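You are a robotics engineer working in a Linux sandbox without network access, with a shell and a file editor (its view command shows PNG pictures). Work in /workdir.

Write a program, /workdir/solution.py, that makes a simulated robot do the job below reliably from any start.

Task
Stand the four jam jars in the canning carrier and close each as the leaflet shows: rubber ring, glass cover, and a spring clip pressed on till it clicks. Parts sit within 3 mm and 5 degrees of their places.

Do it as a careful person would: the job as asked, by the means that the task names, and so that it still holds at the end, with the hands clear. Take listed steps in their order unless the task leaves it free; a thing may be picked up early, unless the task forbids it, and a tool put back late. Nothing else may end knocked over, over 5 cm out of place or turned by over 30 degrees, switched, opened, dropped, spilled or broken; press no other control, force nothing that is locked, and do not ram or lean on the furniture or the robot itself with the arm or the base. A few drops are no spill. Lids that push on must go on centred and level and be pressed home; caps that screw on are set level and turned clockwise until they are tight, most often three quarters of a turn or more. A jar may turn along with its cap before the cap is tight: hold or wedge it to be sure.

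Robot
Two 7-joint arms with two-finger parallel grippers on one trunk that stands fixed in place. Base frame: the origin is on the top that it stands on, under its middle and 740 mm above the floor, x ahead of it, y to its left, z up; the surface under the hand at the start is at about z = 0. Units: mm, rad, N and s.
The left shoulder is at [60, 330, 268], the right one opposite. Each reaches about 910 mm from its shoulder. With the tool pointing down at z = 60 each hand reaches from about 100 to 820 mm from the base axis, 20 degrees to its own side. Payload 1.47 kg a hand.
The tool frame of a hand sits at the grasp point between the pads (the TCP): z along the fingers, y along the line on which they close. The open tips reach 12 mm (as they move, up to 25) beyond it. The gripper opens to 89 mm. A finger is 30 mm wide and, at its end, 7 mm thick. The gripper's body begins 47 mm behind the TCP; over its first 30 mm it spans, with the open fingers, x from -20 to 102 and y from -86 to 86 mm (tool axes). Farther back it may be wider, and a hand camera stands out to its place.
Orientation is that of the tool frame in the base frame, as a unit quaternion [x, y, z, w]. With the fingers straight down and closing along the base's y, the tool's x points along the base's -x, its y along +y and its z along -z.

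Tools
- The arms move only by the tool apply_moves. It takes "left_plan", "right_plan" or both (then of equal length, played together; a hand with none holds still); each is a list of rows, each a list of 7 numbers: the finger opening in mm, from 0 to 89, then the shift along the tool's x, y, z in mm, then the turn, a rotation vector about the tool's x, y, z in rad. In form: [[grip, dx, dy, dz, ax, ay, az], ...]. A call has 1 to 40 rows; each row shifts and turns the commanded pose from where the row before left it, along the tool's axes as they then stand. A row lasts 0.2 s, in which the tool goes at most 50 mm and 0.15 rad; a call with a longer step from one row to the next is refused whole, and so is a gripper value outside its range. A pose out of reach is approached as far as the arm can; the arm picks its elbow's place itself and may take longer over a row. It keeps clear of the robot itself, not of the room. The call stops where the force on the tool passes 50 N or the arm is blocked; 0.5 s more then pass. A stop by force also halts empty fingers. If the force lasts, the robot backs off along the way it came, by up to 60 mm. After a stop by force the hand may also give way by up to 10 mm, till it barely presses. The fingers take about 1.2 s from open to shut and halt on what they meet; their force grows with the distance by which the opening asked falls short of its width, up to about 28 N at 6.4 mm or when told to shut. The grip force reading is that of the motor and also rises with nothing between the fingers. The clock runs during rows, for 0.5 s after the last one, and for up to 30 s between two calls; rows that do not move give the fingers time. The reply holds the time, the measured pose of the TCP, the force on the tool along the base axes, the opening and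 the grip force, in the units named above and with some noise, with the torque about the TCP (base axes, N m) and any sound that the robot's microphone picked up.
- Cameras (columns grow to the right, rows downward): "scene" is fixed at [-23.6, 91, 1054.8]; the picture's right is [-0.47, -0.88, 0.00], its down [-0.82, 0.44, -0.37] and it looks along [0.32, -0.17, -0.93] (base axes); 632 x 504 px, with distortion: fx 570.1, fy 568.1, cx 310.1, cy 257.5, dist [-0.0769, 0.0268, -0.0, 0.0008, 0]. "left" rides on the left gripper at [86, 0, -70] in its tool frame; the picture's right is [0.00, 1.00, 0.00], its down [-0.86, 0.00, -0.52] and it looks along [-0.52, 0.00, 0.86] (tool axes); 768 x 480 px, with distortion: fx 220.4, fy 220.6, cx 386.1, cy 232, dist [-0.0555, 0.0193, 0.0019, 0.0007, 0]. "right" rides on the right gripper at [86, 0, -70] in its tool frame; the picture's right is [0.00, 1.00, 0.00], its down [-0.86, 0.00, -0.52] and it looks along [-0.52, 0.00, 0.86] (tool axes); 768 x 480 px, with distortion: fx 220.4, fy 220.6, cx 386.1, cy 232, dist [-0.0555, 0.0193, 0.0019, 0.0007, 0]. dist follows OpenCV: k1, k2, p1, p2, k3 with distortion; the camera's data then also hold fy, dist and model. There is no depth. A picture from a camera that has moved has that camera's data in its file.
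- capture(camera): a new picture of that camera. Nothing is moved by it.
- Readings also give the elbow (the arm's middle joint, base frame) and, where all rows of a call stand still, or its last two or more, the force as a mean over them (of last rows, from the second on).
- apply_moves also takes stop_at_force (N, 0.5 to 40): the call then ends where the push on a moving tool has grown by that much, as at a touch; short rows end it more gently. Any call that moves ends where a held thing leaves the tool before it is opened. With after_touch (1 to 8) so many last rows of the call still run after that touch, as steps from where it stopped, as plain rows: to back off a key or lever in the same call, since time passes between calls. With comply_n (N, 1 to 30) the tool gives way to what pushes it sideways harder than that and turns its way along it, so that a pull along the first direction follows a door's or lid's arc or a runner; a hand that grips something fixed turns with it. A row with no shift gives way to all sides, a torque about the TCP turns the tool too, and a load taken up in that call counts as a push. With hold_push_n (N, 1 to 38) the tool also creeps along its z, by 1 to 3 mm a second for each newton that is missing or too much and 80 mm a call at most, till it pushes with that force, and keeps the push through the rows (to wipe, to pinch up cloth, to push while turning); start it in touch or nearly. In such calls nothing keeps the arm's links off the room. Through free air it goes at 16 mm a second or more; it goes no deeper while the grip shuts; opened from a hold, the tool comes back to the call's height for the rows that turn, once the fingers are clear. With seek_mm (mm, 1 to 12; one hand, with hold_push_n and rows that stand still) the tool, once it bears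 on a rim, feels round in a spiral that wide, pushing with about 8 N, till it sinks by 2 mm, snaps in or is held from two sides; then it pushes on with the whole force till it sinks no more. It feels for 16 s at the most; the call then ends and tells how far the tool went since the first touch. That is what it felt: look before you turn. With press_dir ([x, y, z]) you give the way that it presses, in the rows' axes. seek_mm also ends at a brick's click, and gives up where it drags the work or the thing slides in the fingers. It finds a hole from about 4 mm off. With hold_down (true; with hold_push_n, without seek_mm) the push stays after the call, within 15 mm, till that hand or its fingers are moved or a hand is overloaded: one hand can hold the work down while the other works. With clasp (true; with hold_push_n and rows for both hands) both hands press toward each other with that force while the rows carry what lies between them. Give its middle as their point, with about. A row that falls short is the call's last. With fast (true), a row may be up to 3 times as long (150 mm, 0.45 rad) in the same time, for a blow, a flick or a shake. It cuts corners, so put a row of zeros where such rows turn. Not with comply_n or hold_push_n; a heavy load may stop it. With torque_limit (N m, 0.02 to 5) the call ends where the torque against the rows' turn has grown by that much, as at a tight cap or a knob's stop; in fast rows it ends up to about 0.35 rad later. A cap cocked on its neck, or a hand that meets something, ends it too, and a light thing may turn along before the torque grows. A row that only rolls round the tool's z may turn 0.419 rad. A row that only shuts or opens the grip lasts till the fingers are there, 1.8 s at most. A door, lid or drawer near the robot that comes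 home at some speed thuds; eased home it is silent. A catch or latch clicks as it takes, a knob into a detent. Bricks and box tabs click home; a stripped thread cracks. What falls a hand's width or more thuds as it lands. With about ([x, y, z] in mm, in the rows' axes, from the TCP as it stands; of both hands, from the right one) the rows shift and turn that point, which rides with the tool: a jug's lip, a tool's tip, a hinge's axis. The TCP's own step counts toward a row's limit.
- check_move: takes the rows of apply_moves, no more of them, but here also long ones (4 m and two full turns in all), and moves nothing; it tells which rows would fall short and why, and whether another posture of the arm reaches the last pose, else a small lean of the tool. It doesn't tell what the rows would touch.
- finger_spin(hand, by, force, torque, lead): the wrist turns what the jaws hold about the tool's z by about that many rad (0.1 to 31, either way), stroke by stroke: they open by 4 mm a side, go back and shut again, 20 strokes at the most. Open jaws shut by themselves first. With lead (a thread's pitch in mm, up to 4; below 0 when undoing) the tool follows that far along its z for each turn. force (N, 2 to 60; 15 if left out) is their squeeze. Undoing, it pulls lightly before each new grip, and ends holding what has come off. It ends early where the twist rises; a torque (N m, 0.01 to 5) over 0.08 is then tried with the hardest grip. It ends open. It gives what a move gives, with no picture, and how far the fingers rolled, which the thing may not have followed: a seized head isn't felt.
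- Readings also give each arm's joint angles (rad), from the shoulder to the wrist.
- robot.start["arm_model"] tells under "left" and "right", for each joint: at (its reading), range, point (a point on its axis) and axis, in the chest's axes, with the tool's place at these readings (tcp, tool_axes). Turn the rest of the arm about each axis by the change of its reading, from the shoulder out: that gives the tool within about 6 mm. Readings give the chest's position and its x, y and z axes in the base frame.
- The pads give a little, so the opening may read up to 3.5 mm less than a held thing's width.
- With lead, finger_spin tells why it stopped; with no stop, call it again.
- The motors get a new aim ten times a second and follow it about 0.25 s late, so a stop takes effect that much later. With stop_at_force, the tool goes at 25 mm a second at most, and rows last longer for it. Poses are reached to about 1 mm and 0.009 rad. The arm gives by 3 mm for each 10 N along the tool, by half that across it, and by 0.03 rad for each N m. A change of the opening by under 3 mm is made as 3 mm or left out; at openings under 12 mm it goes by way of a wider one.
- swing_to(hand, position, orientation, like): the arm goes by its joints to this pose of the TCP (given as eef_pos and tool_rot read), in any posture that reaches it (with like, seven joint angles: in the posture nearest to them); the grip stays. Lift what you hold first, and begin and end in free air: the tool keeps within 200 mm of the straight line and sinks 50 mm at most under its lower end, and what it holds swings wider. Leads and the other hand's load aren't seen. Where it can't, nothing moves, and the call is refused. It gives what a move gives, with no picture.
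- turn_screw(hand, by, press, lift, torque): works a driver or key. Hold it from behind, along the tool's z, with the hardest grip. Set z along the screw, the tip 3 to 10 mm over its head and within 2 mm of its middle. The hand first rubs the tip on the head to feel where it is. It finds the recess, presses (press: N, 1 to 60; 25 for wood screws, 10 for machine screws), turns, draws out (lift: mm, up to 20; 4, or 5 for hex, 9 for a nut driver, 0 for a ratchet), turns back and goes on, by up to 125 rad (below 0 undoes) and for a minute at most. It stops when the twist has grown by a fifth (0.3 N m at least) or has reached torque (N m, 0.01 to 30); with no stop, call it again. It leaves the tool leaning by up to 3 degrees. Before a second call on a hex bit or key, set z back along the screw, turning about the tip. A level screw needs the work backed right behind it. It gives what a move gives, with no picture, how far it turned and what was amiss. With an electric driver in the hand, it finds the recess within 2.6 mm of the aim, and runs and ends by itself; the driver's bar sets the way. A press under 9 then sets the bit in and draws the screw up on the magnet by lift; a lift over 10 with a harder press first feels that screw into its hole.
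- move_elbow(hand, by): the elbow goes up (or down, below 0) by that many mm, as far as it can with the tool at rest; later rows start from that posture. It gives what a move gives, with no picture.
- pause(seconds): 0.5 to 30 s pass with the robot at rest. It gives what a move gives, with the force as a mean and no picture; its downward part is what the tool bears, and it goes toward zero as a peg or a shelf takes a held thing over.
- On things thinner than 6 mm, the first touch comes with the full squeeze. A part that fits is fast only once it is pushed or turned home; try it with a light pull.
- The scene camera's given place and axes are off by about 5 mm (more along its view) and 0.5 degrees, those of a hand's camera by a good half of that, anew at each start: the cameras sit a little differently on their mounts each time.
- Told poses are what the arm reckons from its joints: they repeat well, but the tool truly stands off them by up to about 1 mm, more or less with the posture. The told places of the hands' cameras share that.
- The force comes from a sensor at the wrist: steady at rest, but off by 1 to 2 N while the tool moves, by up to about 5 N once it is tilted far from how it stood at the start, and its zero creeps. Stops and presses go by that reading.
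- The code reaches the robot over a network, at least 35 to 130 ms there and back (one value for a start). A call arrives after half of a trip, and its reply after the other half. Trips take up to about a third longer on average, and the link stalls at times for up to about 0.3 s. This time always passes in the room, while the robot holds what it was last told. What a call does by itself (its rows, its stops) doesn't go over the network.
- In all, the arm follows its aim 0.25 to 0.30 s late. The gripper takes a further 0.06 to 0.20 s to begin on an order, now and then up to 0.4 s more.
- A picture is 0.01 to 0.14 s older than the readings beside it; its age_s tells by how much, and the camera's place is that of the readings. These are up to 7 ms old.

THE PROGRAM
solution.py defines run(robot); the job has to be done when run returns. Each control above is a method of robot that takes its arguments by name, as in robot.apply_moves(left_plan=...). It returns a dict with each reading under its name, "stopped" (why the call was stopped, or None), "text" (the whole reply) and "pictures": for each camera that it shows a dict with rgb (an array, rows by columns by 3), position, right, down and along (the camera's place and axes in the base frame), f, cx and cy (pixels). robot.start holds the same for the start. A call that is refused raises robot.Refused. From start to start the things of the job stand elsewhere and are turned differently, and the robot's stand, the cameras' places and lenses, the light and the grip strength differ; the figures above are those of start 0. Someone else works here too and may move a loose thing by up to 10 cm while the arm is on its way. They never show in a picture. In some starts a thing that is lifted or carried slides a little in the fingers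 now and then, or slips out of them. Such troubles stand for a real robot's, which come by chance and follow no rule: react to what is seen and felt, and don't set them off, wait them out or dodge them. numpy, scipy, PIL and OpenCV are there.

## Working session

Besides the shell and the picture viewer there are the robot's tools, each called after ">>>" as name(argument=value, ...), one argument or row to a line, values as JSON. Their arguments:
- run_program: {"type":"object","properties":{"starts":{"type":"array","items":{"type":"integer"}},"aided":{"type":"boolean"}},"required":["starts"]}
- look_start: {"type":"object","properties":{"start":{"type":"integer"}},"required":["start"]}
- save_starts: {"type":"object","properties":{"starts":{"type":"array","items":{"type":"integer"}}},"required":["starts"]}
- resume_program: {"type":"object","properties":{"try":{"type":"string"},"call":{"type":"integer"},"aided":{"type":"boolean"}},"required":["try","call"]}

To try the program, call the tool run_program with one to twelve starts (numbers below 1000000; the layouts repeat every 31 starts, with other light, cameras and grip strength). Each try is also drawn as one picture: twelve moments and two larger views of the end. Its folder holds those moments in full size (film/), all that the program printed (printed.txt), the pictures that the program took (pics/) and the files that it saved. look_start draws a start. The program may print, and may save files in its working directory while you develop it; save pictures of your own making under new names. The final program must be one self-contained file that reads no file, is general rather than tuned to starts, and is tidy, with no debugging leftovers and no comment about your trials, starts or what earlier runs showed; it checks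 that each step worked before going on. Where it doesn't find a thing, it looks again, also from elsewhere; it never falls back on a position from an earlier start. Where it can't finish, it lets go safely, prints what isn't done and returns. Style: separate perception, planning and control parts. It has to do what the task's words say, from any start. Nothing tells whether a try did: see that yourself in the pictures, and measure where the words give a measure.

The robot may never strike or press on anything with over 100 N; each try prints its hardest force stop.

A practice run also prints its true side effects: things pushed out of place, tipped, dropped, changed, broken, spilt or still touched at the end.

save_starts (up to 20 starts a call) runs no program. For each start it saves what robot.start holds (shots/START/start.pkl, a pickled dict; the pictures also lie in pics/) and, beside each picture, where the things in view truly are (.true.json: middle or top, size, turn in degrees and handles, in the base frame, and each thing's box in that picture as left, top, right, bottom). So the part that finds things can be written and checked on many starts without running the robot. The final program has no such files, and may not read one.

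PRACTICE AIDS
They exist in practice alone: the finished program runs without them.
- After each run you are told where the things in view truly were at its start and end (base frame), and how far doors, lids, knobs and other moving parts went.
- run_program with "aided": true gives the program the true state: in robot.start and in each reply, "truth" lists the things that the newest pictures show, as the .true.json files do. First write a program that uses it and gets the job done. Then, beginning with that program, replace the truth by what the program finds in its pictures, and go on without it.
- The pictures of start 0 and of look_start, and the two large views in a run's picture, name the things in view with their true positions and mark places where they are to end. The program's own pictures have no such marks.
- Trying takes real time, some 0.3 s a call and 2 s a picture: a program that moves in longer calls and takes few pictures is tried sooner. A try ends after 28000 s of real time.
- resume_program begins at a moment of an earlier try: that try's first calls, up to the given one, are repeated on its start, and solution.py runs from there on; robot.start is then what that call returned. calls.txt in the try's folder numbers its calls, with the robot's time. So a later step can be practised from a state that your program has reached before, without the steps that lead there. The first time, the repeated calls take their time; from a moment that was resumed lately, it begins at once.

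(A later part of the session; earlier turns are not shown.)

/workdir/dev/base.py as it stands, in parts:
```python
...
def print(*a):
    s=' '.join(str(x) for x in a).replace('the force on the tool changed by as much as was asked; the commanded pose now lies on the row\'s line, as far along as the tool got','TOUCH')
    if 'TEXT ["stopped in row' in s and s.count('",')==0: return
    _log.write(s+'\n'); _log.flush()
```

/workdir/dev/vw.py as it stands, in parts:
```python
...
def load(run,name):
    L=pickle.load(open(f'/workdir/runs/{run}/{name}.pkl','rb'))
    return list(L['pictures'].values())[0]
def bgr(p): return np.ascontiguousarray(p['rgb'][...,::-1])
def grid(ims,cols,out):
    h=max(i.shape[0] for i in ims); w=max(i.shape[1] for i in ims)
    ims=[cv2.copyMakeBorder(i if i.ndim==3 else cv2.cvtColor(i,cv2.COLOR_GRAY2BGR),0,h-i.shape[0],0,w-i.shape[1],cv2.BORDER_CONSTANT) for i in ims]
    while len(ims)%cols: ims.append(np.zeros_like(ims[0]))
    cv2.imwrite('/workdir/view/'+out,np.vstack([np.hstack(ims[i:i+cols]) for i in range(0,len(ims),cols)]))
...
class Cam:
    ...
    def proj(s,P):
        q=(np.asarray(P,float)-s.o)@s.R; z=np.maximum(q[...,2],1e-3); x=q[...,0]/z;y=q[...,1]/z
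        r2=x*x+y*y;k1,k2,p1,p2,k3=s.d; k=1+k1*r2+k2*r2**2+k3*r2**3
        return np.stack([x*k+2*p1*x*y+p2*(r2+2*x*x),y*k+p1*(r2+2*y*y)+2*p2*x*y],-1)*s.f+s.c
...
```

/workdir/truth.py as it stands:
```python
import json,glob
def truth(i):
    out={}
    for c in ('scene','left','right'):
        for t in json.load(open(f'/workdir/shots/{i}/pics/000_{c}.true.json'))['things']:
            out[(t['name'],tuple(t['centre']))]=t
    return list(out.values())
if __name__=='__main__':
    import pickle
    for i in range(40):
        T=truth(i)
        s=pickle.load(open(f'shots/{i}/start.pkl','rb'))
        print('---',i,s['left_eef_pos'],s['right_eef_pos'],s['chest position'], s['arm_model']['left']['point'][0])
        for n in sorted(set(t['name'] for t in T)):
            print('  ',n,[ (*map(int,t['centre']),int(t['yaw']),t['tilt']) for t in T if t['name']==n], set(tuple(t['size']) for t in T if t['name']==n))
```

```bash
cd /workdir; python3 - <<'E'
import pickle,json
from truth import truth
for i in range(31):
    T=truth(i)
    s=pickle.load(open(f'shots/{i}/start.pkl','rb'))
    def f(n): return ' '.join(f"({int(t['centre'][0])},{int(t['centre'][1])}"+(f"|{int(t['yaw'])})" if n in('clip','ring','carrier','leaflet') else ')') for t in T if n in t['name'] and not (n=='jar' and ('ring' in t['name'] or 'cover' in t['name'] or 'clip' in t['name'])))
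    print(i,'K',f('carrier'),'J',f('jar'),'\n   R',f('ring'),'V',f('cover'),'\n   C',f('clip'),'L',f('leaflet'))
print(set(t['name'] for i in range(40) for t in truth(i)))
E
cat shots/0/pics/000_scene.true.json | head -c 1200
```

```text
0 K (243,-74|-159) J (265,118) (274,322) (309,222) (511,-142) 
   R (283,-255|-89) (280,-345|-90) (370,-255|-90) (370,-345|-90) (232,-527|44) (168,-359|-150) (508,-380|129) V (437,281) (427,92) (413,176) (445,-19) 
   C (232,-527|44) (168,-359|-150) (508,-380|129) L 
1 K (278,40|117) J (273,281) (470,51) (487,236) (523,383) 
   R (280,-155|-90) (280,-245|-90) (370,-155|-90) (370,-245|-90) (429,-374|-61) (313,-415|-133) (177,-196|-35) V (91,154) (331,452) (372,250) (196,421) 
   C (429,-374|-61) (313,-415|-133) (177,-196|-35) L 
2 K (284,26|-147) J (209,423) (482,346) (370,253) (348,347) 
   R (287,-170|-91) (281,-244|-89) (370,-155|-90) (369,-240|-92) (579,-169|19) (460,-397|176) (490,-37|87) V (499,180) (282,529) (192,253) (505,71) 
   C (579,-169|19) (460,-397|176) (490,-37|87) L 
3 K (330,50|-90) J (173,511) (478,419) (403,265) (516,266) 
   R (284,-157|-93) (280,-245|-90) (370,-155|-90) (370,-245|-90) (389,-410|-64) (534,-267|-96) (231,-382|-177) V (161,116) (296,306) (522,65) (235,391) 
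   C (389,-410|-64) (534,-267|-96) (231,-382|-177) L 
4 K (285,-80|95) J (105,203) (532,285) (515,130) (302,119) 
   R (285,-263|-97) (280,-342|-89) (369,-258|-91) (370,-345|-90) (566,-376|88) (501,-465|163) (178,-512|-25) V (247,322) (182,95) (482,-89) (298,406) 
   C (566,-376|88) (501,-465|163) (178,-512|-25) L 
5 K (300,-48|158) J (437,138) (272,172) (527,210) (379,295) 
   R (280,-255|-90) (280,-345|-90) (370,-255|-90) (371,-340|-92) (177,-288|-92) (528,-215|-107) (587,-363|-154) V (507,-98) (542,116) (355,125) (491,400) 
   C (177,-288|-92) (528,-215|-107) (587,-363|-154) L 
6 K (264,-265|-8) J (273,-98) (414,116) (433,-139) (462,5) 
   R (284,-461|-94) (280,-545|-90) (370,-455|-90) (370,-545|-90) (485,-451|-160) (497,-574|-98) (448,-280|-85) V (617,-47) (207,207) (305,77) (105,31) 
   C (485,-451|-160) (497,-574|-98) (448,-280|-85) L 
7 K (194,5|-22) J (340,293) (377,370) (385,92) (524,255) 
   R (230,-215|-90) (228,-289|-90) (320,-205|-90) (321,-287|-88) (375,-446|-17) (383,-8|84) (417,-250|70) V (280,203) (28,215) (387,170) (470,59) 
   C (375,-446|-17) (383,-8|84) (417,-250|70) L 
8 K (371,42|-93) J (158,381) (461,382) (445,264) (329,201) 
   R (283,-159|-95) (290,-243|-88) (372,-156|-90) (370,-245|-90) (387,-412|30) (130,-195|66) (552,-244|31) V (240,239) (191,150) (556,203) (541,113) 
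   C (387,-412|30) (130,-195|66) (552,-244|31) L 
9 K (290,-288|-16) J (293,180) (298,-87) (330,-5) (466,-30) 
   R (283,-471|-86) (280,-545|-90) (370,-455|-90) (370,-545|-90) (181,-599|-175) (475,-443|-94) (298,-716|109) V (439,177) (91,129) (195,-95) (284,80) 
   C (181,-599|-175) (475,-443|-94) (298,-716|109) L 
10 K (267,-58|-175) J (57,190) (372,243) (522,268) (464,-51) 
   R (282,-259|-94) (280,-345|-90) (370,-255|-90) (370,-345|-90) (118,-498|-80) (479,-186|-117) (340,-464|-92) V (257,179) (334,402) (176,307) (443,51) 
   C (118,-498|-80) (479,-186|-117) (340,-464|-92) L 
11 K (330,-250|-90) J (242,207) (519,44) (520,-92) (496,-224) 
   R (284,-457|-87) (281,-541|-90) (370,-455|-90) (370,-545|-90) (375,-664|152) (163,-312|-89) (130,-596|-67) V (113,-17) (398,175) (417,-93) (316,-44) 
   C (375,-664|152) (163,-312|-89) (130,-596|-67) L 
12 K (267,-157|18) J (380,165) (455,20) (399,347) (161,28) 
   R (279,-371|-89) (280,-445|-90) (370,-355|-90) (371,-438|-92) (114,-455|99) (355,-555|42) (518,-199|-66) (501,-317|-112) V (270,50) (485,209) (373,12) 
   C (114,-455|99) (355,-555|42) (518,-199|-66) (501,-317|-112) L 
13 K (177,-25|79) J (120,223) (449,158) (388,261) 
   R (230,-205|-90) (232,-286|-90) (323,-207|-90) (320,-295|-90) (325,-421|-46) (366,-95|-67) (437,-322|71) (448,-125|43) V (277,211) (420,356) (303,407) (438,12) 
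   C (325,-421|-46) (366,-95|-67) (437,-322|71) (448,-125|43) L 
14 K (275,-152|-148) J (251,185) (381,208) (469,-74) (517,-234) 
   R (289,-372|-87) (280,-445|-90) (370,-355|-90) (371,-442|-93) (137,-410|-120) (390,-637|159) (509,-342|-143) V (243,41) (127,116) (516,194) (356,72) 
   C (137,-410|-120) (390,-637|159) (509,-342|-143) L 
15 K (436,31|169) J (319,277) (196,338) (395,474) (444,264) 
   R (288,-159|-88) (280,-245|-90) (370,-157|-90) (370,-245|-90) (151,-220|165) (289,-406|-176) (399,-424|42) V (174,450) (535,313) (245,81) (112,105) 
   C (151,-220|165) (289,-406|-176) (399,-424|42) L 
16 K (513,-192|46) J (19,-131) (309,-129) (269,171) (524,80) 
   R (721,-61|2) (795,-62|-2) (714,20|-1) (795,21|0) (708,119|176) (743,222|177) (611,80|155) V (383,89) (147,91) (281,11) (216,-283) 
   C (708,119|176) (743,222|177) (611,80|155) L 
17 K (360,-159|-91) J (221,102) (517,272) (395,34) (171,258) 
   R (233,-320|-87) (230,-395|-90) (320,-305|-90) (320,-380|-88) (482,-320|114) (515,-200|49) (86,-201|-97) V (375,145) (498,120) (388,235) (204,-69) 
   C (482,-320|114) (515,-200|49) (86,-201|-97) L 
18 K (266,-163|-179) J (447,25) (417,163) (539,31) (451,-144) 
   R (280,-355|-90) (280,-445|-90) (372,-369|-92) (370,-445|-90) (477,-630|93) (527,-430|29) (359,-14|-6) V (218,16) (383,307) (548,-151) (242,134) 
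   C (477,-630|93) (527,-430|29) (359,-14|-6) L 
19 K (416,-176|-23) J (213,291) (340,292) (488,215) (408,32) 
   R (289,-354|-88) (280,-445|-90) (370,-355|-90) (370,-434|-92) (225,-245|16) (131,-488|14) (553,-478|-91) V (161,-80) (220,210) (287,21) (163,50) 
   C (225,-245|16) (131,-488|14) (553,-478|-91) L 
20 K (271,-209|5) J (206,212) (71,-149) (592,20) (454,-44) 
   R (281,-464|-89) (280,-545|-90) (370,-455|-90) (370,-545|-90) (127,-671|-16) (372,-700|151) (533,-260|126) V (435,-185) (308,77) (337,-372) (442,149) 
   C (127,-671|-16) (372,-700|151) (533,-260|126) L 
21 K (271,-4|-18) J (434,203) (534,249) (527,140) (494,-206) 
   R (287,-264|-98) (288,-344|-90) (370,-255|-90) (370,-330|-86) (492,-507|83) (500,-342|-164) (303,-448|-17) V (440,429) (230,165) (298,284) (215,326) 
   C (492,-507|83) (500,-342|-164) (303,-448|-17) L 
22 K (165,-156|169) J (355,-181) (212,108) (483,-140) (440,-51) 
   R (280,-455|-90) (285,-534|-92) (370,-455|-90) (370,-545|-90) (85,-505|4) (210,-763|24) (193,-597|-38) V (446,168) (531,-38) (542,-372) (374,49) 
   C (85,-505|4) (210,-763|24) (193,-597|-38) L 
23 K (167,156|92) J (293,494) (314,329) (404,352) (509,415) 
   R (289,-58|-94) (285,-142|-90) (370,-55|-90) (370,-145|-90) (94,-84|-7) (441,-281|-13) (524,27|-83) V (458,172) (162,608) (569,111) (486,530) 
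   C (94,-84|-7) (441,-281|-13) (524,27|-83) L 
24 K (222,49|93) J (264,527) (326,427) (545,343) (403,224) 
   R (284,-162|-86) (280,-245|-90) (370,-166|-91) (370,-245|-90) (514,-188|160) (521,-321|-130) (442,-366|91) V (544,210) (200,324) (497,89) (330,333) 
   C (514,-188|160) (521,-321|-130) (442,-366|91) L 
25 K (269,-36|-5) J (129,211) (237,182) (373,145) (504,175) 
   R (280,-255|-90) (280,-345|-90) (370,-255|-90) (370,-332|-90) (200,-514|130) (211,-428|-150) (363,-456|33) V (514,39) (540,303) (485,-68) (350,463) 
   C (200,-514|130) (211,-428|-150) (363,-456|33) L 
26 K (253,141|148) J (124,461) (318,604) (363,444) (481,103) 
   R (279,-66|-88) (280,-145|-90) (370,-55|-90) (370,-145|-90) (464,12|-124) (425,-282|59) (133,-55|23) V (500,220) (173,588) (251,380) (499,382) 
   C (464,12|-124) (425,-282|59) (133,-55|23) L 
27 K (190,-19|86) J (569,363) (414,309) (383,89) (514,130) 
   R (285,-206|-96) (290,-285|-91) (370,-205|-90) (370,-295|-90) (274,-488|150) (387,-498|-96) (490,-336|127) V (205,177) (308,285) (570,256) (177,338) 
   C (274,-488|150) (387,-498|-96) (490,-336|127) L 
28 K (331,40|-179) J (265,487) (529,197) (457,327) (280,233) 
   R (279,-157|-88) (285,-244|-94) (370,-155|-90) (370,-245|-90) (106,-42|-165) (193,-423|-1) (503,100|98) V (174,199) (444,426) (375,206) (300,348) 
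   C (106,-42|-165) (193,-423|-1) (503,100|98) L 
29 K (211,51|-9) J (495,422) (224,531) (452,103) (448,330) 
   R (290,-168|-88) (280,-245|-90) (370,-155|-90) (370,-246|-90) (522,-234|49) (400,-42|126) (295,-417|-21) V (203,296) (317,512) (535,-56) (332,401) 
   C (522,-234|49) (400,-42|126) (295,-417|-21) L 
30 K (239,-79|-95) J (86,125) (416,332) (204,139) (-8,161) 
   R (186,-261|-96) (180,-345|-90) (270,-255|-90) (271,-338|-87) (470,-243|-84) (449,-108|144) (468,-378|-92) V (446,201) (234,233) (410,22) (339,154) 
   C (470,-243|-84) (449,-108|144) (468,-378|-92) L 
{'rubber sealing ring', 'fresh jam jar', 'glass cover', 'canning carrier', 'spring clip'}
{"time_s": 0.0, "things": [{"name": "canning carrier", "centre": [243.0, -74.0, 33.0], "size": [206.0, 196.0, 65.0], "yaw": -159.0, "tilt": 0, "foot_top_z": [0.0, 65.0], "box": [271, 258, 375, 360]}, {"name": "fresh jam jar", "centre": [265.0, 118.0, 38.0], "size": [54.0, 54.0, 75.0], "yaw": 5.0, "tilt": 0, "foot_top_z": [0.0, 75.0], "box": [206, 322, 242, 360]}, {"name": "rubber sealing ring", "centre": [283.0, -255.0, 17.0], "size": [55.0, 63.0, 3.0], "yaw": -89.0, "tilt": 0, "foot_top_z": [15.0, 18.0], "box": [379, 234, 407, 263]}, {"name": "glass cover", "centre": [437.0, 281.0, 6.0], "size": [55.0, 55.0, 12.0], "yaw": -44.0, "tilt": 0, "foot_top_z": [0.0, 12.0], "box": [97, 293, 127, 322]}, {"name": "fresh jam jar", "centre": [274.0, 322.0, 38.0], "size": [54.0, 54.0, 75.0], "yaw": -41.0, "tilt": 0, "foot_top_z": [0.0, 75.0], "box": [96, 372, 138, 409]}, {"name": "rubber sealing ring", "centre": [280.0, -345.0, 17.0], "size": [55.0, 63.0, 3.0], "yaw": -90.0, "tilt": 0, "foot_top_z": [15.0, 18.0], "box": [418, 215, 446, 244]}, {"name": "glass cover", "centre": [427.0, 92.0, 6.0], "size": [55.0, 55.0, 12.0], "yaw":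 97.0, "tilt": 0, "foot_top_z": [0.0, 12.0], "box": [188, 254, 21
```

View /workdir/start0/pics/000_scene.png

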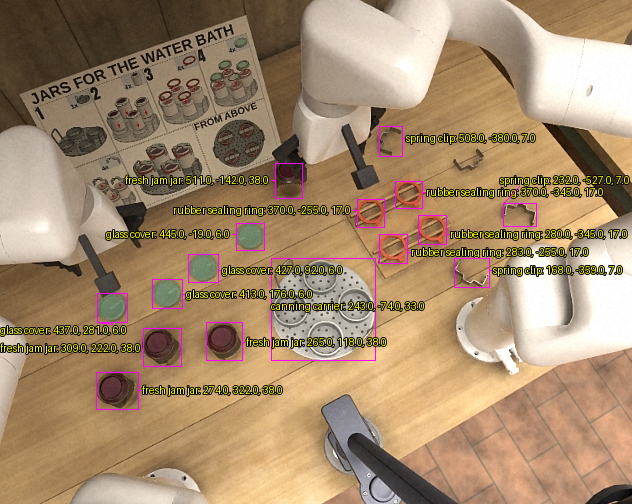

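```bash
cd /workdir; ls runs/004_start0 runs/004_start0/pics | head -70 | tr '\n' ' '; echo; for r in 003 005 008 009 010; do ls runs/${r}_start0/*.pkl | xargs -n1 basename | tr '\n' ' '; echo; done; python3 - <<'E'
import pickle,numpy as np
for i in range(31):
    s=pickle.load(open(f'shots/{i}/start.pkl','rb'))
    p=s['pictures']['scene']
    print(i,np.round(p['position']),np.round(s['left_eef_pos']),np.round(s['right_eef_pos']), np.round(s['arm_model']['left']['point'][0]),s['chest position'])
E
```

```text
runs/004_start0: c0.pkl c1.pkl c2.pkl c3.pkl calls.txt film film.png g0.pkl g20.pkl g40.pkl g55.pkl g70.pkl g89.pkl j0.pkl j1.pkl j2.pkl j3.pkl kl0.pkl kl1.pkl kl2.pkl kl3.pkl kl4.pkl kl5.pkl kl6.pkl kl7.pkl kr0.pkl kr1.pkl kr2.pkl kr3.pkl kr4.pkl kr5.pkl kr6.pkl kr7.pkl pics printed.txt r0.pkl r1.pkl r2.pkl r3.pkl solution.py v0.pkl v1.pkl  runs/004_start0/pics: 000_left.json 000_left.png 000_right.json 000_right.png 000_scene.json 000_scene.png 005_right.json 005_right.png 009_right.json 009_right.png 012_right.json 012_right.png 016_right.json 016_right.png 019_right.json 019_right.png 023_right.json 023_right.png 026_right.json 026_right.png 030_right.json 030_right.png 035_right.json 035_right.png 038_right.json 
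c0.pkl c1.pkl c2.pkl c3.pkl e.pkl j0.pkl j1.pkl j2.pkl k0.pkl k1.pkl leaf0.pkl r0.pkl r1.pkl r2.pkl v0.pkl v1.pkl 
a.pkl jarheld274.pkl jarheld309.pkl jarin274.pkl jarin309.pkl jarover274.pkl jarover309.pkl ring40.pkl ring46.pkl ring50.pkl ring53.pkl ringafter.pkl ringtouch.pkl ringup53.pkl 
t0.pkl t1.pkl t2.pkl t3.pkl t4.pkl t5.pkl t6.pkl w0.pkl w1.pkl w2.pkl w3.pkl 
c0.pkl c1.pkl c2.pkl c3.pkl c4.pkl c5.pkl c6.pkl c7.pkl c8.pkl c9.pkl v.pkl v0.pkl v1.pkl v2.pkl v3.pkl 
p0.pkl p1.pkl p2.pkl 
0 [ -24.   91. 1055.] [411. 212. 266.] [ 364. -144.  321.] [ 60. 330.   0.] [-0.0, -0.0, 267.9]
1 [117. 996. 355.] [362. 529. 328.] [461.  47. 249.] [ 60. 330.   0.] [0.1, 0.0, 268.1]
2 [ 116. -731.  732.] [468. 469. 319.] [489.  19. 251.] [ 60. 330.   0.] [0.0, -0.1, 268.1]
3 [-1.00e+00  1.33e+02  1.13e+03] [368. 280. 347.] [537. -51. 265.] [ 60. 330.   0.] [-0.3, -0.0, 267.9]
4 [ 168. -997.  448.] [433. 164. 242.] [ 372. -123.  343.] [ 60. 330.   0.] [-0.1, 0.2, 268.0]
5 [199. 797. 692.] [464. 239. 297.] [ 438. -150.  292.] [ 60. 330.   0.] [-0.1, -0.0, 268.1]
6 [ 100. -975.  692.] [390.  35. 306.] [ 366. -283.  309.] [ 60. 330.   0.] [-0.1, 0.1, 267.8]
7 [ 215. -786.  719.] [410. 342. 261.] [ 475. -130.  260.] [ 60. 330.   0.] [0.0, -0.1, 268.1]
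8 [-203. -465.  818.] [452. 367. 244.] [ 434. -330.  244.] [ 60. 330.   0.] [0.1, 0.0, 268.0]
9 [  66.  -96. 1162.] [386. -65. 316.] [ 365. -531.  275.] [ 60. 330.   0.] [0.2, 0.0, 268.0]
10 [  82.  155. 1130.] [493. 347. 251.] [ 450. -109.  286.] [ 60. 330.   0.] [0.0, 0.1, 267.9]
11 [  91. -304. 1140.] [462. -27. 329.] [ 191. -709.  348.] [ 60. 330.   0.] [-0.0, -0.0, 267.9]
12 [ -587. -2123.   775.] [360. 156. 332.] [ 427. -252.  281.] [ 60. 330.   0.] [-0.0, -0.1, 268.0]
13 [-153.  -28. 1093.] [470. 452. 326.] [461. -49. 262.] [ 60. 330.   0.] [0.1, 0.0, 268.2]
14 [ -6. 287. 960.] [428. 178. 274.] [ 424. -187.  313.] [ 60. 330.   0.] [-0.0, 0.1, 267.9]
15 [-161.  444.  991.] [392. 343. 314.] [386. -62. 326.] [ 60. 330.   0.] [-0.0, -0.1, 267.9]
16 [1253. -816. 1537.] [447. 119. 250.] [ 496. -357.  253.] [ 60. 330.   0.] [-0.0, 0.1, 267.9]
17 [ -56.  -78. 1094.] [424. 185. 273.] [ 424. -186.  278.] [ 60. 330.   0.] [0.0, -0.0, 267.9]
18 [ -30.  -47. 1124.] [457.  74. 242.] [ 382. -262.  314.] [ 60. 330.   0.] [0.1, 0.2, 268.0]
19 [  66.  -74. 1131.] [512.  33. 285.] [ 380. -262.  289.] [ 60. 330.   0.] [0.2, -0.0, 268.1]
20 [ 131.  -15. 1120.] [503.  53. 266.] [ 235. -690.  284.] [ 60. 330.   0.] [-0.2, -0.0, 267.9]
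21 [ 117.  134. 1160.] [412. 394. 326.] [391. -28. 296.] [ 60. 330.   0.] [0.1, 0.1, 267.9]
22 [ 128. -591. 1142.] [519.  -5. 242.] [  96. -729.  332.] [ 60. 330.   0.] [0.1, 0.0, 268.2]
23 [-254. 1165.  865.] [388. 537. 352.] [462.  13. 275.] [ 60. 330.   0.] [0.2, -0.2, 268.0]
24 [  52.  172. 1143.] [409. 339. 309.] [384. -74. 327.] [ 60. 330.   0.] [-0.1, 0.0, 268.0]
25 [ -435. -1649.  1579.] [426. 179. 283.] [ 374. -115.  317.] [ 60. 330.   0.] [0.1, -0.1, 268.0]
26 [  -4.  435. 1426.] [351. 513. 352.] [462.  33. 342.] [ 60. 330.   0.] [-0.0, 0.2, 268.1]
27 [ 153.  114. 1173.] [492. 449. 301.] [462. -28. 268.] [ 60. 330.   0.] [0.2, 0.0, 268.1]
28 [ 121.   94. 1142.] [384. 513. 298.] [386.  67. 328.] [ 60. 330.   0.] [-0.0, -0.2, 267.9]
29 [  16.  390. 1447.] [451. 394. 304.] [390. -43. 287.] [ 60. 330.   0.] [0.1, -0.1, 267.9]
30 [  72.  -70. 1082.] [431. 170. 260.] [ 433. -163.  282.] [ 60. 330.   0.] [-0.0, -0.2, 268.0]
```

```bash
cd /workdir/dev; python3 - <<'E'
from vw import *
import os
ims=[]
for r,n in [('004_start0','j0'),('004_start0','j2'),('004_start0','v0'),('004_start0','r0'),('004_start0','c0'),('004_start0','c2')]:
    for rr in (r,'003_start0'):
        if os.path.exists(f'/workdir/runs/{rr}/{n}.pkl'):
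            ims.append(bgr(load(rr,n)));break
grid(ims,2,'a.png')
E
```

```text
(no output)
```

View /workdir/view/a.png

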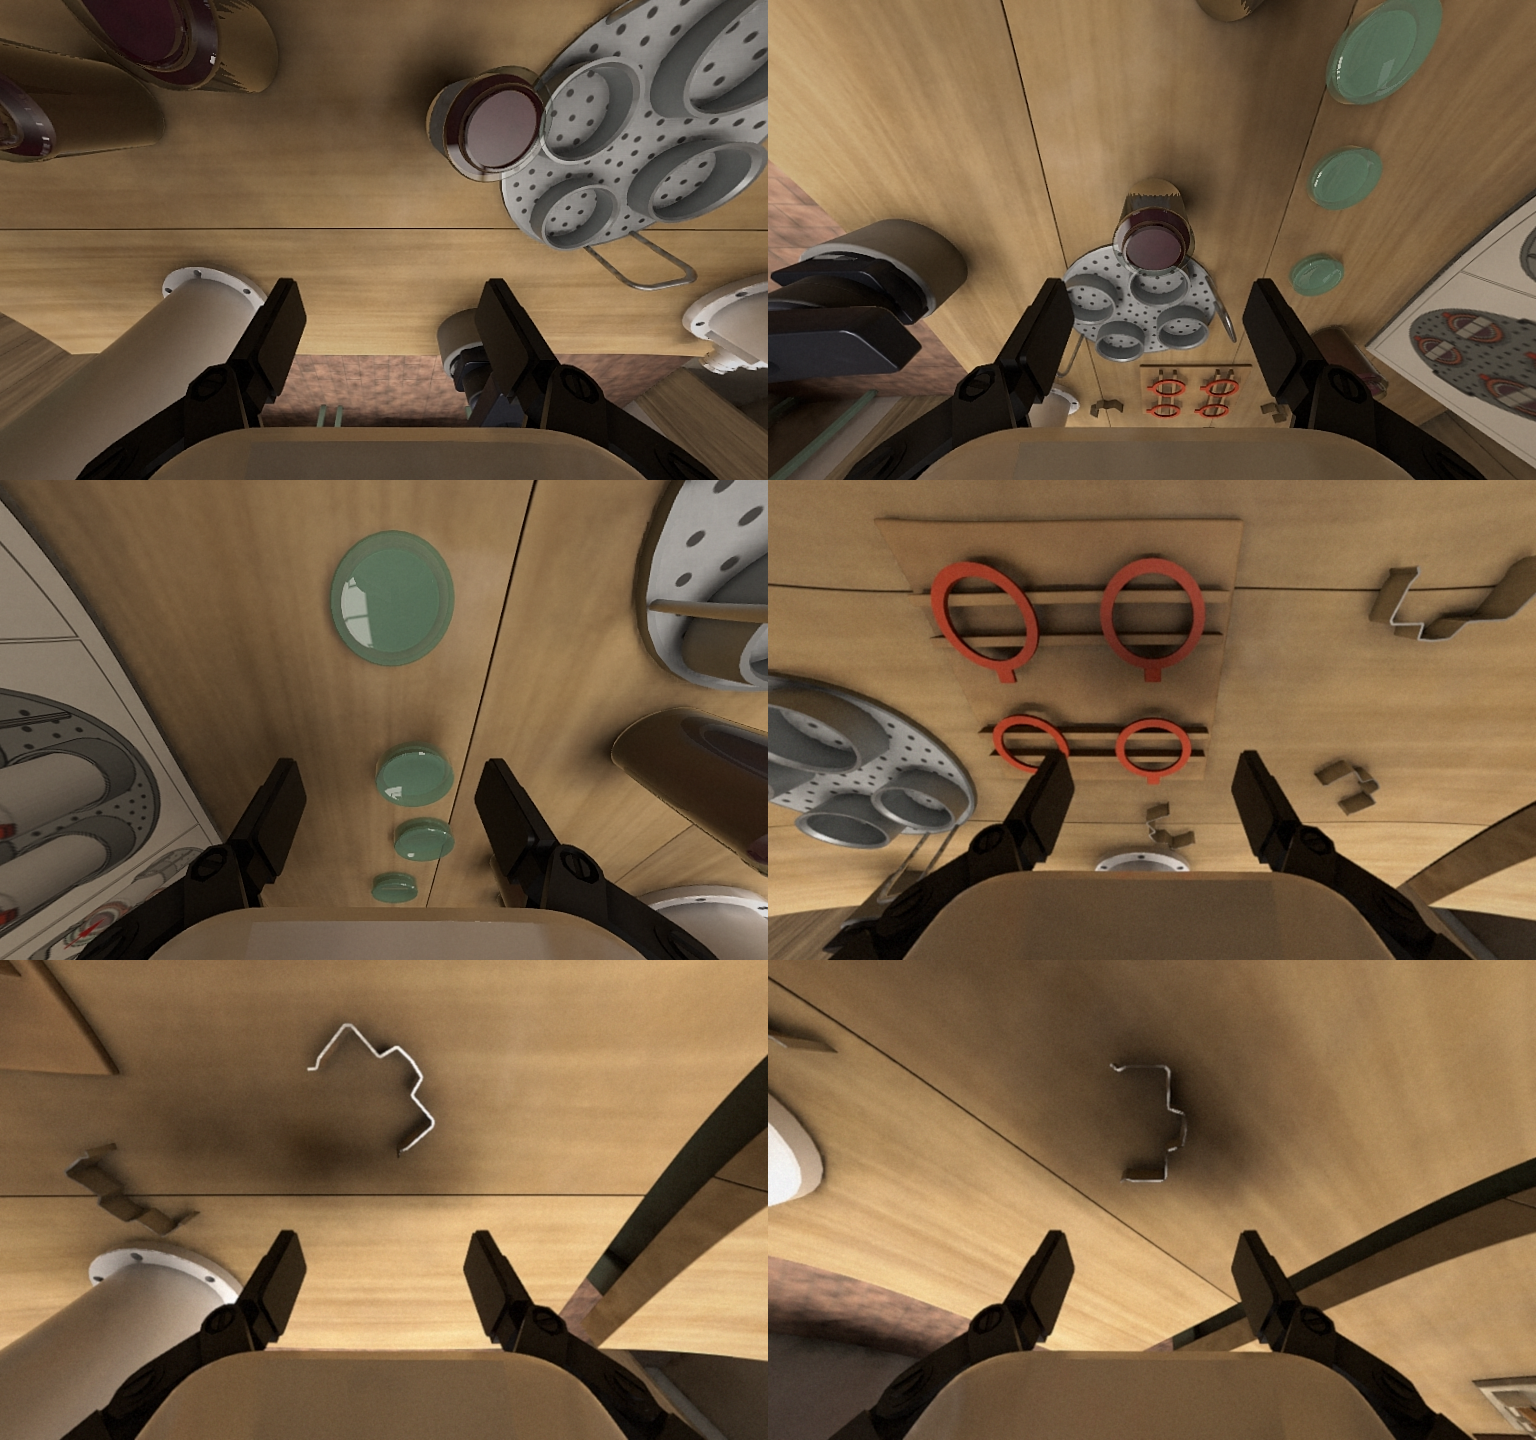

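```bash
cd /workdir; df -h . | tail -1; free -g | head -2; python3 - <<'E'
import pickle,numpy as np
np.set_printoptions(precision=4,suppress=True,linewidth=160)
s=pickle.load(open('shots/0/start.pkl','rb'))
for h in ('left','right'):
    m=s['arm_model'][h]
    for k in m: print(h,k,np.array(m[k]).tolist())
p=s['pictures']['left']; print({k:v for k,v in p.items() if k!='rgb'})
print([k for k in s]); print(s['left_tool_rot'],s['left_eef_pos'])
L=pickle.load(open('runs/004_start0/kr1.pkl','rb')); print({k:v for k,v in L['pictures']['right'].items() if k!='rgb'}); print(L['state']['right_tool_rot'],L['state']['right_eef_pos'], L['text'])
E
head -c 1500 runs/009_start0/calls.txt; cat runs/004_start0/pics/005_right.json
```

```text
/dev/vda        252G  1.9G   80G   3% /
               total        used        free      shared  buff/cache   available
Mem:               3           0           3           0           0           3
left at [0.65293, -0.37525, -0.28746, 2.2876, -0.11083, 1.21789, -2.71922]
left range [[-3.05433, 3.05433], [-2.02458, 2.05949], [-3.05433, 3.05433], [-0.05236, 3.15905], [-3.05433, 3.05433], [-1.65806, 3.10669], [-3.05433, 3.05433]]
left point [[60.0, 330.0, 0.0], [60.0, 330.0, 0.0], [-25.3, 395.2, 272.6], [20.9, 378.6, 291.1], [341.8, 243.6, 244.8], [341.8, 243.6, 244.8], [411.0, 212.4, 147.7]]
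left axis [[0.0, 0.0, -1.0], [0.6075, 0.7943, 0.0], [0.2911, -0.2226, -0.9304], [0.373, 0.922, -0.1039], [-0.8555, 0.3851, 0.3462], [0.4104, 0.9119, -0.0002], [0.0007, -0.0001, 1.0]]
left slides [False, False, False, False, False, False, False]
left tcp [410.9, 212.4, -2.1]
left tool_axes [[-1.0, 0.0005, 0.0007], [0.0005, 1.0, 0.0001], [-0.0007, 0.0001, -1.0]]
right at [1.07966, -0.46216, -0.42028, 2.17311, -0.1864, 1.39975, -2.40908]
right range [[-3.05433, 3.05433], [-2.02458, 2.05949], [-3.05433, 3.05433], [-0.05236, 3.15905], [-3.05433, 3.05433], [-1.65806, 3.10669], [-3.05433, 3.05433]]
right point [[60.0, -330.0, 0.0], [60.0, -330.0, 0.0], [-1.6, -445.2, 262.3], [37.5, -417.5, 283.7], [308.0, -194.0, 299.9], [308.0, -194.0, 299.9], [364.4, -143.4, 202.8]]
right axis [[0.0, 0.0, 1.0], [-0.8818, 0.4717, 0.0], [-0.2103, -0.3931, 0.8951], [-0.6327, 0.7527, 0.1819], [0.7333, 0.6579, -0.1718], [-0.6679, 0.7442, -0.0007], [-0.0007, -0.0016, -1.0]]
right slides [False, False, False, False, False, False, False]
right tcp [364.3, -143.7, 53.0]
right tool_axes [[-1.0, 0.0011, 0.0007], [0.0011, 1.0, -0.0016], [-0.0007, -0.0016, -1.0]]
{'position': array([325. , 213.1, 336.8]), 'right': array([0.0003, 1.    , 0.0005]), 'down': array([ 0.8562, -0.0005,  0.5166]), 'along': array([ 0.5166,  0.0002, -0.8562]), 'f': 220.4, 'cx': 386.1, 'cy': 232.0, 'fy': 220.6, 'dist': array([-0.0555,  0.0193,  0.0019,  0.0007,  0.    ]), 'model': 'radial', 'age_s': 0.12}
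['stopped', 'text', 't', 'left_eef_pos', 'left_tool_rot', 'left_contact_force', 'left_wrist_torque', 'left_grip_width', 'left_gripper_force', 'left_joint angles', 'left_elbow', 'right_eef_pos', 'right_tool_rot', 'right_contact_force', 'right_wrist_torque', 'right_grip_width', 'right_gripper_force', 'right_joint angles', 'right_elbow', 'chest position', 'chest axes', 'pictures', 'arm_model']
[0.0, 1.0, 0.0, 0.0] [410.7, 212.5, 265.9]
{'position': array([ 242.4, -124.6,  250. ]), 'right': array([-1.    , -0.0005, -0.0007]), 'down': array([-0.0008,  0.8568,  0.5156]), 'along': array([ 0.0004,  0.5156, -0.8568]), 'f': 220.4, 'cx': 386.1, 'cy': 232.0, 'fy': 220.6, 'dist': array([-0.0555,  0.0193,  0.0019,  0.0007,  0.    ]), 'model': 'radial', 'age_s': 0.101}
[-0.707, 0.707, -0.001, -0.001] [243.2, -38.1, 180.1] taken
1 3.1 s swing_to
2 6.6 s swing_to
3 7.8 s swing_to
4 8.8 s apply_moves
5 9.8 s apply_moves
6 11.5 s apply_moves
7 12.5 s pause
8 13.4 s apply_moves
9 15.0 s apply_moves
10 15.8 s apply_moves
11 17.5 s apply_moves
12 18.5 s pause
13 19.3 s apply_moves
14 20.9 s apply_moves
15 21.6 s apply_moves
16 23.3 s apply_moves
17 24.4 s pause
18 25.1 s apply_moves
19 27.1 s apply_moves
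20 28.2 s apply_moves
21 31.0 s swing_to
22 31.1 s capture
23 31.9 s apply_moves
24 33.0 s apply_moves
25 34.6 s apply_moves
26 35.9 s apply_moves
27 36.0 s capture
28 37.6 s swing_to
29 38.5 s apply_moves
30 38.6 s capture
31 41.7 s apply_moves
32 43.1 s apply_moves
33 44.2 s apply_moves
34 44.3 s capture
35 45.7 s apply_moves
36 49.3 s swing_to
37 49.3 s capture
38 50.1 s apply_moves
39 51.3 s apply_moves
40 53.5 s apply_moves
41 54.6 s apply_moves
42 54.7 s capture
43 56.7 s swing_to
44 57.6 s apply_moves
45 57.7 s capture
46 60.8 s apply_moves
47 62.1 s apply_moves
48 63.3 s apply_moves
49 63.4 s capture
50 64.7 s apply_moves
51 67.5 s swing_to
52 69.6 s swing_to
53 71.6 s apply_moves
54 72.6 s apply_moves
55 72.6 s capture
56 74.2 s apply_moves
57 74.2 s capture
58 75.2 s apply_moves
59 75.3 s capture
60 76.5 s apply_moves
61 78.8 s swing_to
62 78.9 s capture
63 79.9 s apply_moves
64 79.9 s capture
65 81.5 s apply_moves
66 81.5 s capture
67 82.9 s apply_moves
68 83.8 s apply_moves
69 83.9 s capture
70 87.4 s swing_to
71 89.9 s swing_to
72 89.9 s capture
73 91.1 s apply_moves
74 91.9 s apply_moves
75 9{"position": [192.4, -74.4, 249.3], "right": [0.0002, 1.0, 0.0011], "down": [0.8563, -0.0006, 0.5164], "along": [0.5164, 0.0008, -0.8563], "f": 220.4, "cx": 386.1, "cy": 232.0, "fy": 220.6, "dist": [-0.0555, 0.0193, 0.0019, 0.0007, 0], "model": "radial", "age_s": 0.1}
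```

```bash
cd /workdir/dev; python3 - <<'E'
from vw import *
ims=[cv2.imread(f'/workdir/shots/{i}/pics/000_scene.png') for i in (1,4,8,12,16,23)]
grid(ims,3,'a.png')
E
```

```text
(no output)
```

View /workdir/view/a.png

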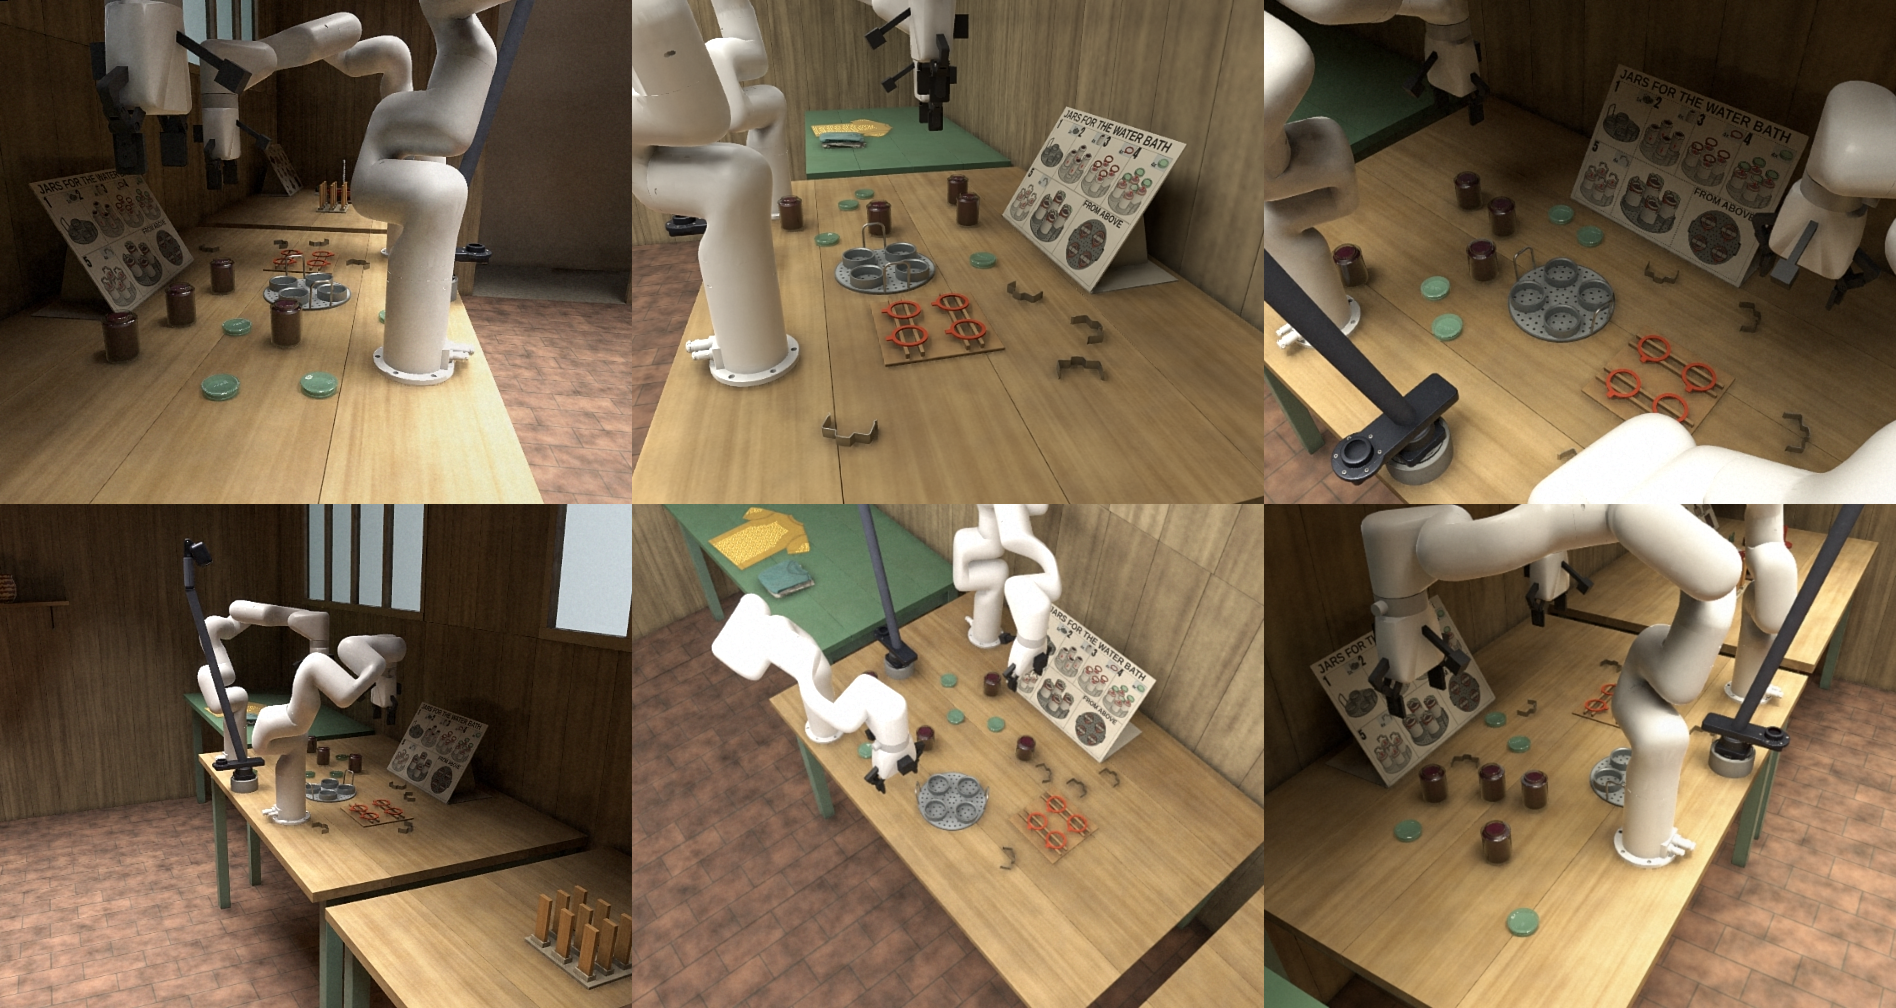

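```bash
mkdir -p /workdir/src; cd /workdir/src; cat > a_geometry.py <<'E'
"""Stand four jam jars in the canning carrier and close each with ring, cover and clip.

The file has five parts: geometry, the robot's body, perception, planning and control.
Lengths are in mm; angles are in degrees, except for those of the joints.
"""
import heapq
from dataclasses import dataclass, replace

import cv2
import numpy as np
from scipy import ndimage
from scipy.optimize import least_squares
from scipy.spatial import cKDTree
from scipy.spatial.transform import Rotation

# ======================================================================================
# Geometry: poses are 4 x 4 matrices; a part's frame lies in the middle of its underside
# ======================================================================================

inv = np.linalg.inv


def shift(x=0.0, y=0.0, z=0.0):
    pose = np.eye(4)
    pose[:3, 3] = x, y, z
    return pose


def _turn(degrees, i, j):
    c, s = np.cos(np.radians(degrees)), np.sin(np.radians(degrees))
    pose = np.eye(4)
    pose[i, i], pose[i, j], pose[j, i], pose[j, j] = c, -s, s, c
    return pose


def roll(degrees):
    return _turn(degrees, 1, 2)


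def pitch(degrees):
    return _turn(degrees, 2, 0)


def spin(degrees):
    return _turn(degrees, 0, 1)


def rigid(position, rotation):
    pose = shift(*position)
    pose[:3, :3] = rotation.as_matrix()
    return pose


def carry(pose, points):
    """Points given in the frame of a pose, or of each of several, in the outer frame."""
    return np.asarray(points, float) @ np.swapaxes(pose[..., :3, :3], -1, -2) + pose[..., None, :3, 3]


def heading(pose):
    return np.degrees(np.arctan2(pose[1, 0], pose[0, 0]))


def lean(pose):
    return np.degrees(np.arccos(np.clip(pose[..., 2, 2], -1, 1)))


def wrap(degrees, period=360):
    return (degrees + period / 2) % period - period / 2


def apart(a, b):
    """Distance between two poses as seen from above."""
    return float(np.hypot(*(a[:2, 3] - b[:2, 3])))


def circle(radius, z, count=72):
    angles = np.linspace(0, 2 * np.pi, count, endpoint=False)
    return np.c_[radius * np.cos(angles), radius * np.sin(angles), np.full(count, z)]


DOWNWARD = roll(180)  # fingers straight down, camera on the side of +x

E
cat > b_body.py <<'E'

# ======================================================================================
# The robot's body: kinematics and shape
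# ======================================================================================

HANDS = ("left", "right")
FINGER_HALF_WIDTH = 15
WRIST_BEHIND = 247
CAMERA_IN_TOOL = (86, 0, -70)
POLE = np.array([[0, 0, 25, 55], [0, 0, 70, 50], [55, 0, 100, 32], [-50, 0, 100, 32], [-95, 0, 105, 35]]
                + [[-0.17 * (z - 100), 0, z, 25] for z in range(110, 1000, 30)], float)


def tip_reach(opening):
    """How far the fingertips stand beyond the TCP; they swing forward as they shut."""
    return np.sqrt(55 ** 2 - (opening / 2 - 8.9) ** 2) - 29.8


def hand_balls(opening):
    """Balls (x, y, z, radius) in the tool's frame that fill fingers, gripper and camera."""
    finger = [(12, 3.5, 3.5, 3.5), (11, 4.5, 11, 4.5), (10, 5.5, 21, 5.5), (8, 8, 34, 8),
              (3, 16, 48, 13), (0, 25, 62, 16), (0, 27, 78, 17)]
    balls = [(x, side * (opening / 2 + out), tip_reach(opening) - back, radius)
             for side in (-1, 1) for half, out, back, radius in finger for x in sorted({-half, 0, half})]
    body = [(0, -25, -78, 30), (0, 25, -78, 30), (0, -18, -115, 38), (0, 18, -115, 38), (0, 0, -160, 44),
            (0, 0, -200, 48), (0, 0, -245, 52)]
    camera = [(94, -10, -74, 15), (94, 10, -74, 15), (77, -10, -84, 15), (77, 10, -84, 15), (55, 0, -105, 20)]
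    return np.array(balls + body + camera)


class Chain:
    """Kinematics of one arm; every method works on many postures at once."""

    def __init__(self, start, hand):
        model, chest = start["arm_model"][hand], np.array(start["chest position"])
        self.rest, self.limits = np.array(model["at"]), np.array(model["range"])
        self.points = np.array(model["point"]) + chest
        self.axes = np.array(model["axis"]) / np.linalg.norm(model["axis"], axis=1)[:, None]
        self.tool = rigid(model["tcp"] + chest, Rotation.from_matrix(np.transpose(model["tool_axes"])))
        self.shoulder = self.points[0]
        self.sense = np.sign(self.axes[0, 2])

    def forward(self, postures):
        """The tool's poses, and a point on each joint's axis and the axis itself."""
        pose = np.tile(np.eye(4), (len(postures), 1, 1))
        points, axes = [], []
        for joint, (point, axis) in enumerate(zip(self.points, self.axes)):
            points.append(pose[:, :3, :3] @ point + pose[:, :3, 3])
            axes.append(pose[:, :3, :3] @ axis)
            step = np.tile(np.eye(4), (len(postures), 1, 1))
            step[:, :3, :3] = Rotation.from_rotvec(np.outer(postures[:, joint] - self.rest[joint], axis)).as_matrix()
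            step[:, :3, 3] = point - step[:, :3, :3] @ point
            pose = pose @ step
        return pose @ self.tool, np.stack(points, 1), np.stack(axes, 1)

    def seeds(self, poses, forearm_roll=0.0):
        """Elbow-up postures that point at the poses."""
        wrist = poses[:, :2, 3] - WRIST_BEHIND * poses[:, :2, 2] - self.shoulder[:2]
        postures = np.tile([0, 0.2, 0, 2.0, forearm_roll, np.pi - 2.2, 0], (len(poses), 1))
        postures[:, 0] = self.sense * np.arctan2(wrist[:, 1], wrist[:, 0])
        rest = np.swapaxes(self.forward(postures)[0], 1, 2) @ poses
        postures[:, 6] = self.sense * np.arctan2(rest[:, 1, 0] - rest[:, 0, 1], rest[:, 0, 0] + rest[:, 1, 1])
        return postures

    def solve(self, poses, seeds):
        """Postures near the seeds that reach the poses, and which of them do so well inside the limits."""
        postures, mobility = seeds.copy(), np.array([1, 1, 0.1, 1, 0.6, 1, 1])
        searching = np.arange(len(poses))
        for _ in range(40):
            tool, points, axes = self.forward(postures[searching])
            goal = poses[searching]
            twist = Rotation.from_matrix(goal[:, :3, :3] @ np.swapaxes(tool[:, :3, :3], 1, 2)).as_rotvec()
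            error = np.c_[goal[:, :3, 3] - tool[:, :3, 3], 200 * twist]
            jacobian = np.concatenate([np.cross(axes, tool[:, None, :3, 3] - points), 200 * axes], 2)
            weighted = jacobian * mobility[:, None]
            damped = np.swapaxes(jacobian, 1, 2) @ weighted + 25 * np.eye(6)
            step = (weighted @ np.linalg.solve(damped, error[..., None]))[..., 0]
            postures[searching] += step * 0.4 / np.maximum(np.abs(step).max(1, keepdims=True), 0.4)
            postures[:, 3] = np.clip(postures[:, 3], 0.65, self.limits[3, 1] - 0.1)
            searching = searching[np.abs(error).max(1) > 0.2]
            if not len(searching):
                break
        postures = (postures + np.pi) % (2 * np.pi) - np.pi
        good = ((postures > self.limits[:, 0] + 0.08) & (postures < self.limits[:, 1] - 0.08)).all(1)
        good[searching] = False
        return postures, good

    def link_balls(self, points):
        """Balls that fill the upper arm and the forearm, given the joints' points."""
        shoulder, bend, elbow, wrist = (points[:, joint] for joint in (0, 2, 3, 4))
        stations = ([(shoulder + t * (bend - shoulder), 62) for t in (0.35, 0.55, 0.75)]
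                    + [(elbow + t * (wrist - elbow), radius)
                       for t, radius in ((0, 75), (0.2, 75), (0.4, 68), (0.6, 60), (0.8, 60), (1, 62))])
        return np.stack([np.c_[centre, np.full(len(points), radius)] for centre, radius in stations], 1)

    def column_balls(self):
        """Balls that fill the column under the shoulder."""
        x, y, top = self.shoulder
        return np.array([[x, y, z, 54] for z in np.arange(20, top - 40, 20)] + [[x, y, 0, 66], [x, y, top, 85]])

E
cd /workdir/dev; cat > ov.py <<'E'
from vw import *
exec(open('/workdir/src/a_geometry.py').read()+open('/workdir/src/b_body.py').read())
ims=[]
for i in (1,4,8,12,16,23):
    s=pickle.load(open(f'/workdir/shots/{i}/start.pkl','rb')); c=Cam(s['pictures']['scene']); im=c.im.copy()
    B=[POLE]
    for h in HANDS:
        k=Chain(s,h); T,P,A=k.forward(np.array([s[h+'_joint angles']])); hb=hand_balls(89)
        B+=[k.link_balls(P)[0],k.column_balls(),np.c_[carry(T[0],hb[:,:3]),hb[:,3]]]
    B=np.vstack(B); m=np.zeros(im.shape[:2],np.uint8)
    for b in B:
        d=(b[:3]-c.o)@c.R[:,2]
        if d>50: u=c.proj(b[:3]); cv2.circle(m,tuple(int(v) for v in np.clip(u,-3000,3000)),int(b[3]*c.f[0]/d),1,-1)
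    cv2.drawContours(im,cv2.findContours(m,cv2.RETR_LIST,cv2.CHAIN_APPROX_NONE)[0],-1,(0,255,0),1)
    ims.append(im)
grid(ims,3,'a.png')
E
python3 ov.py
```

```text
(no output)
```

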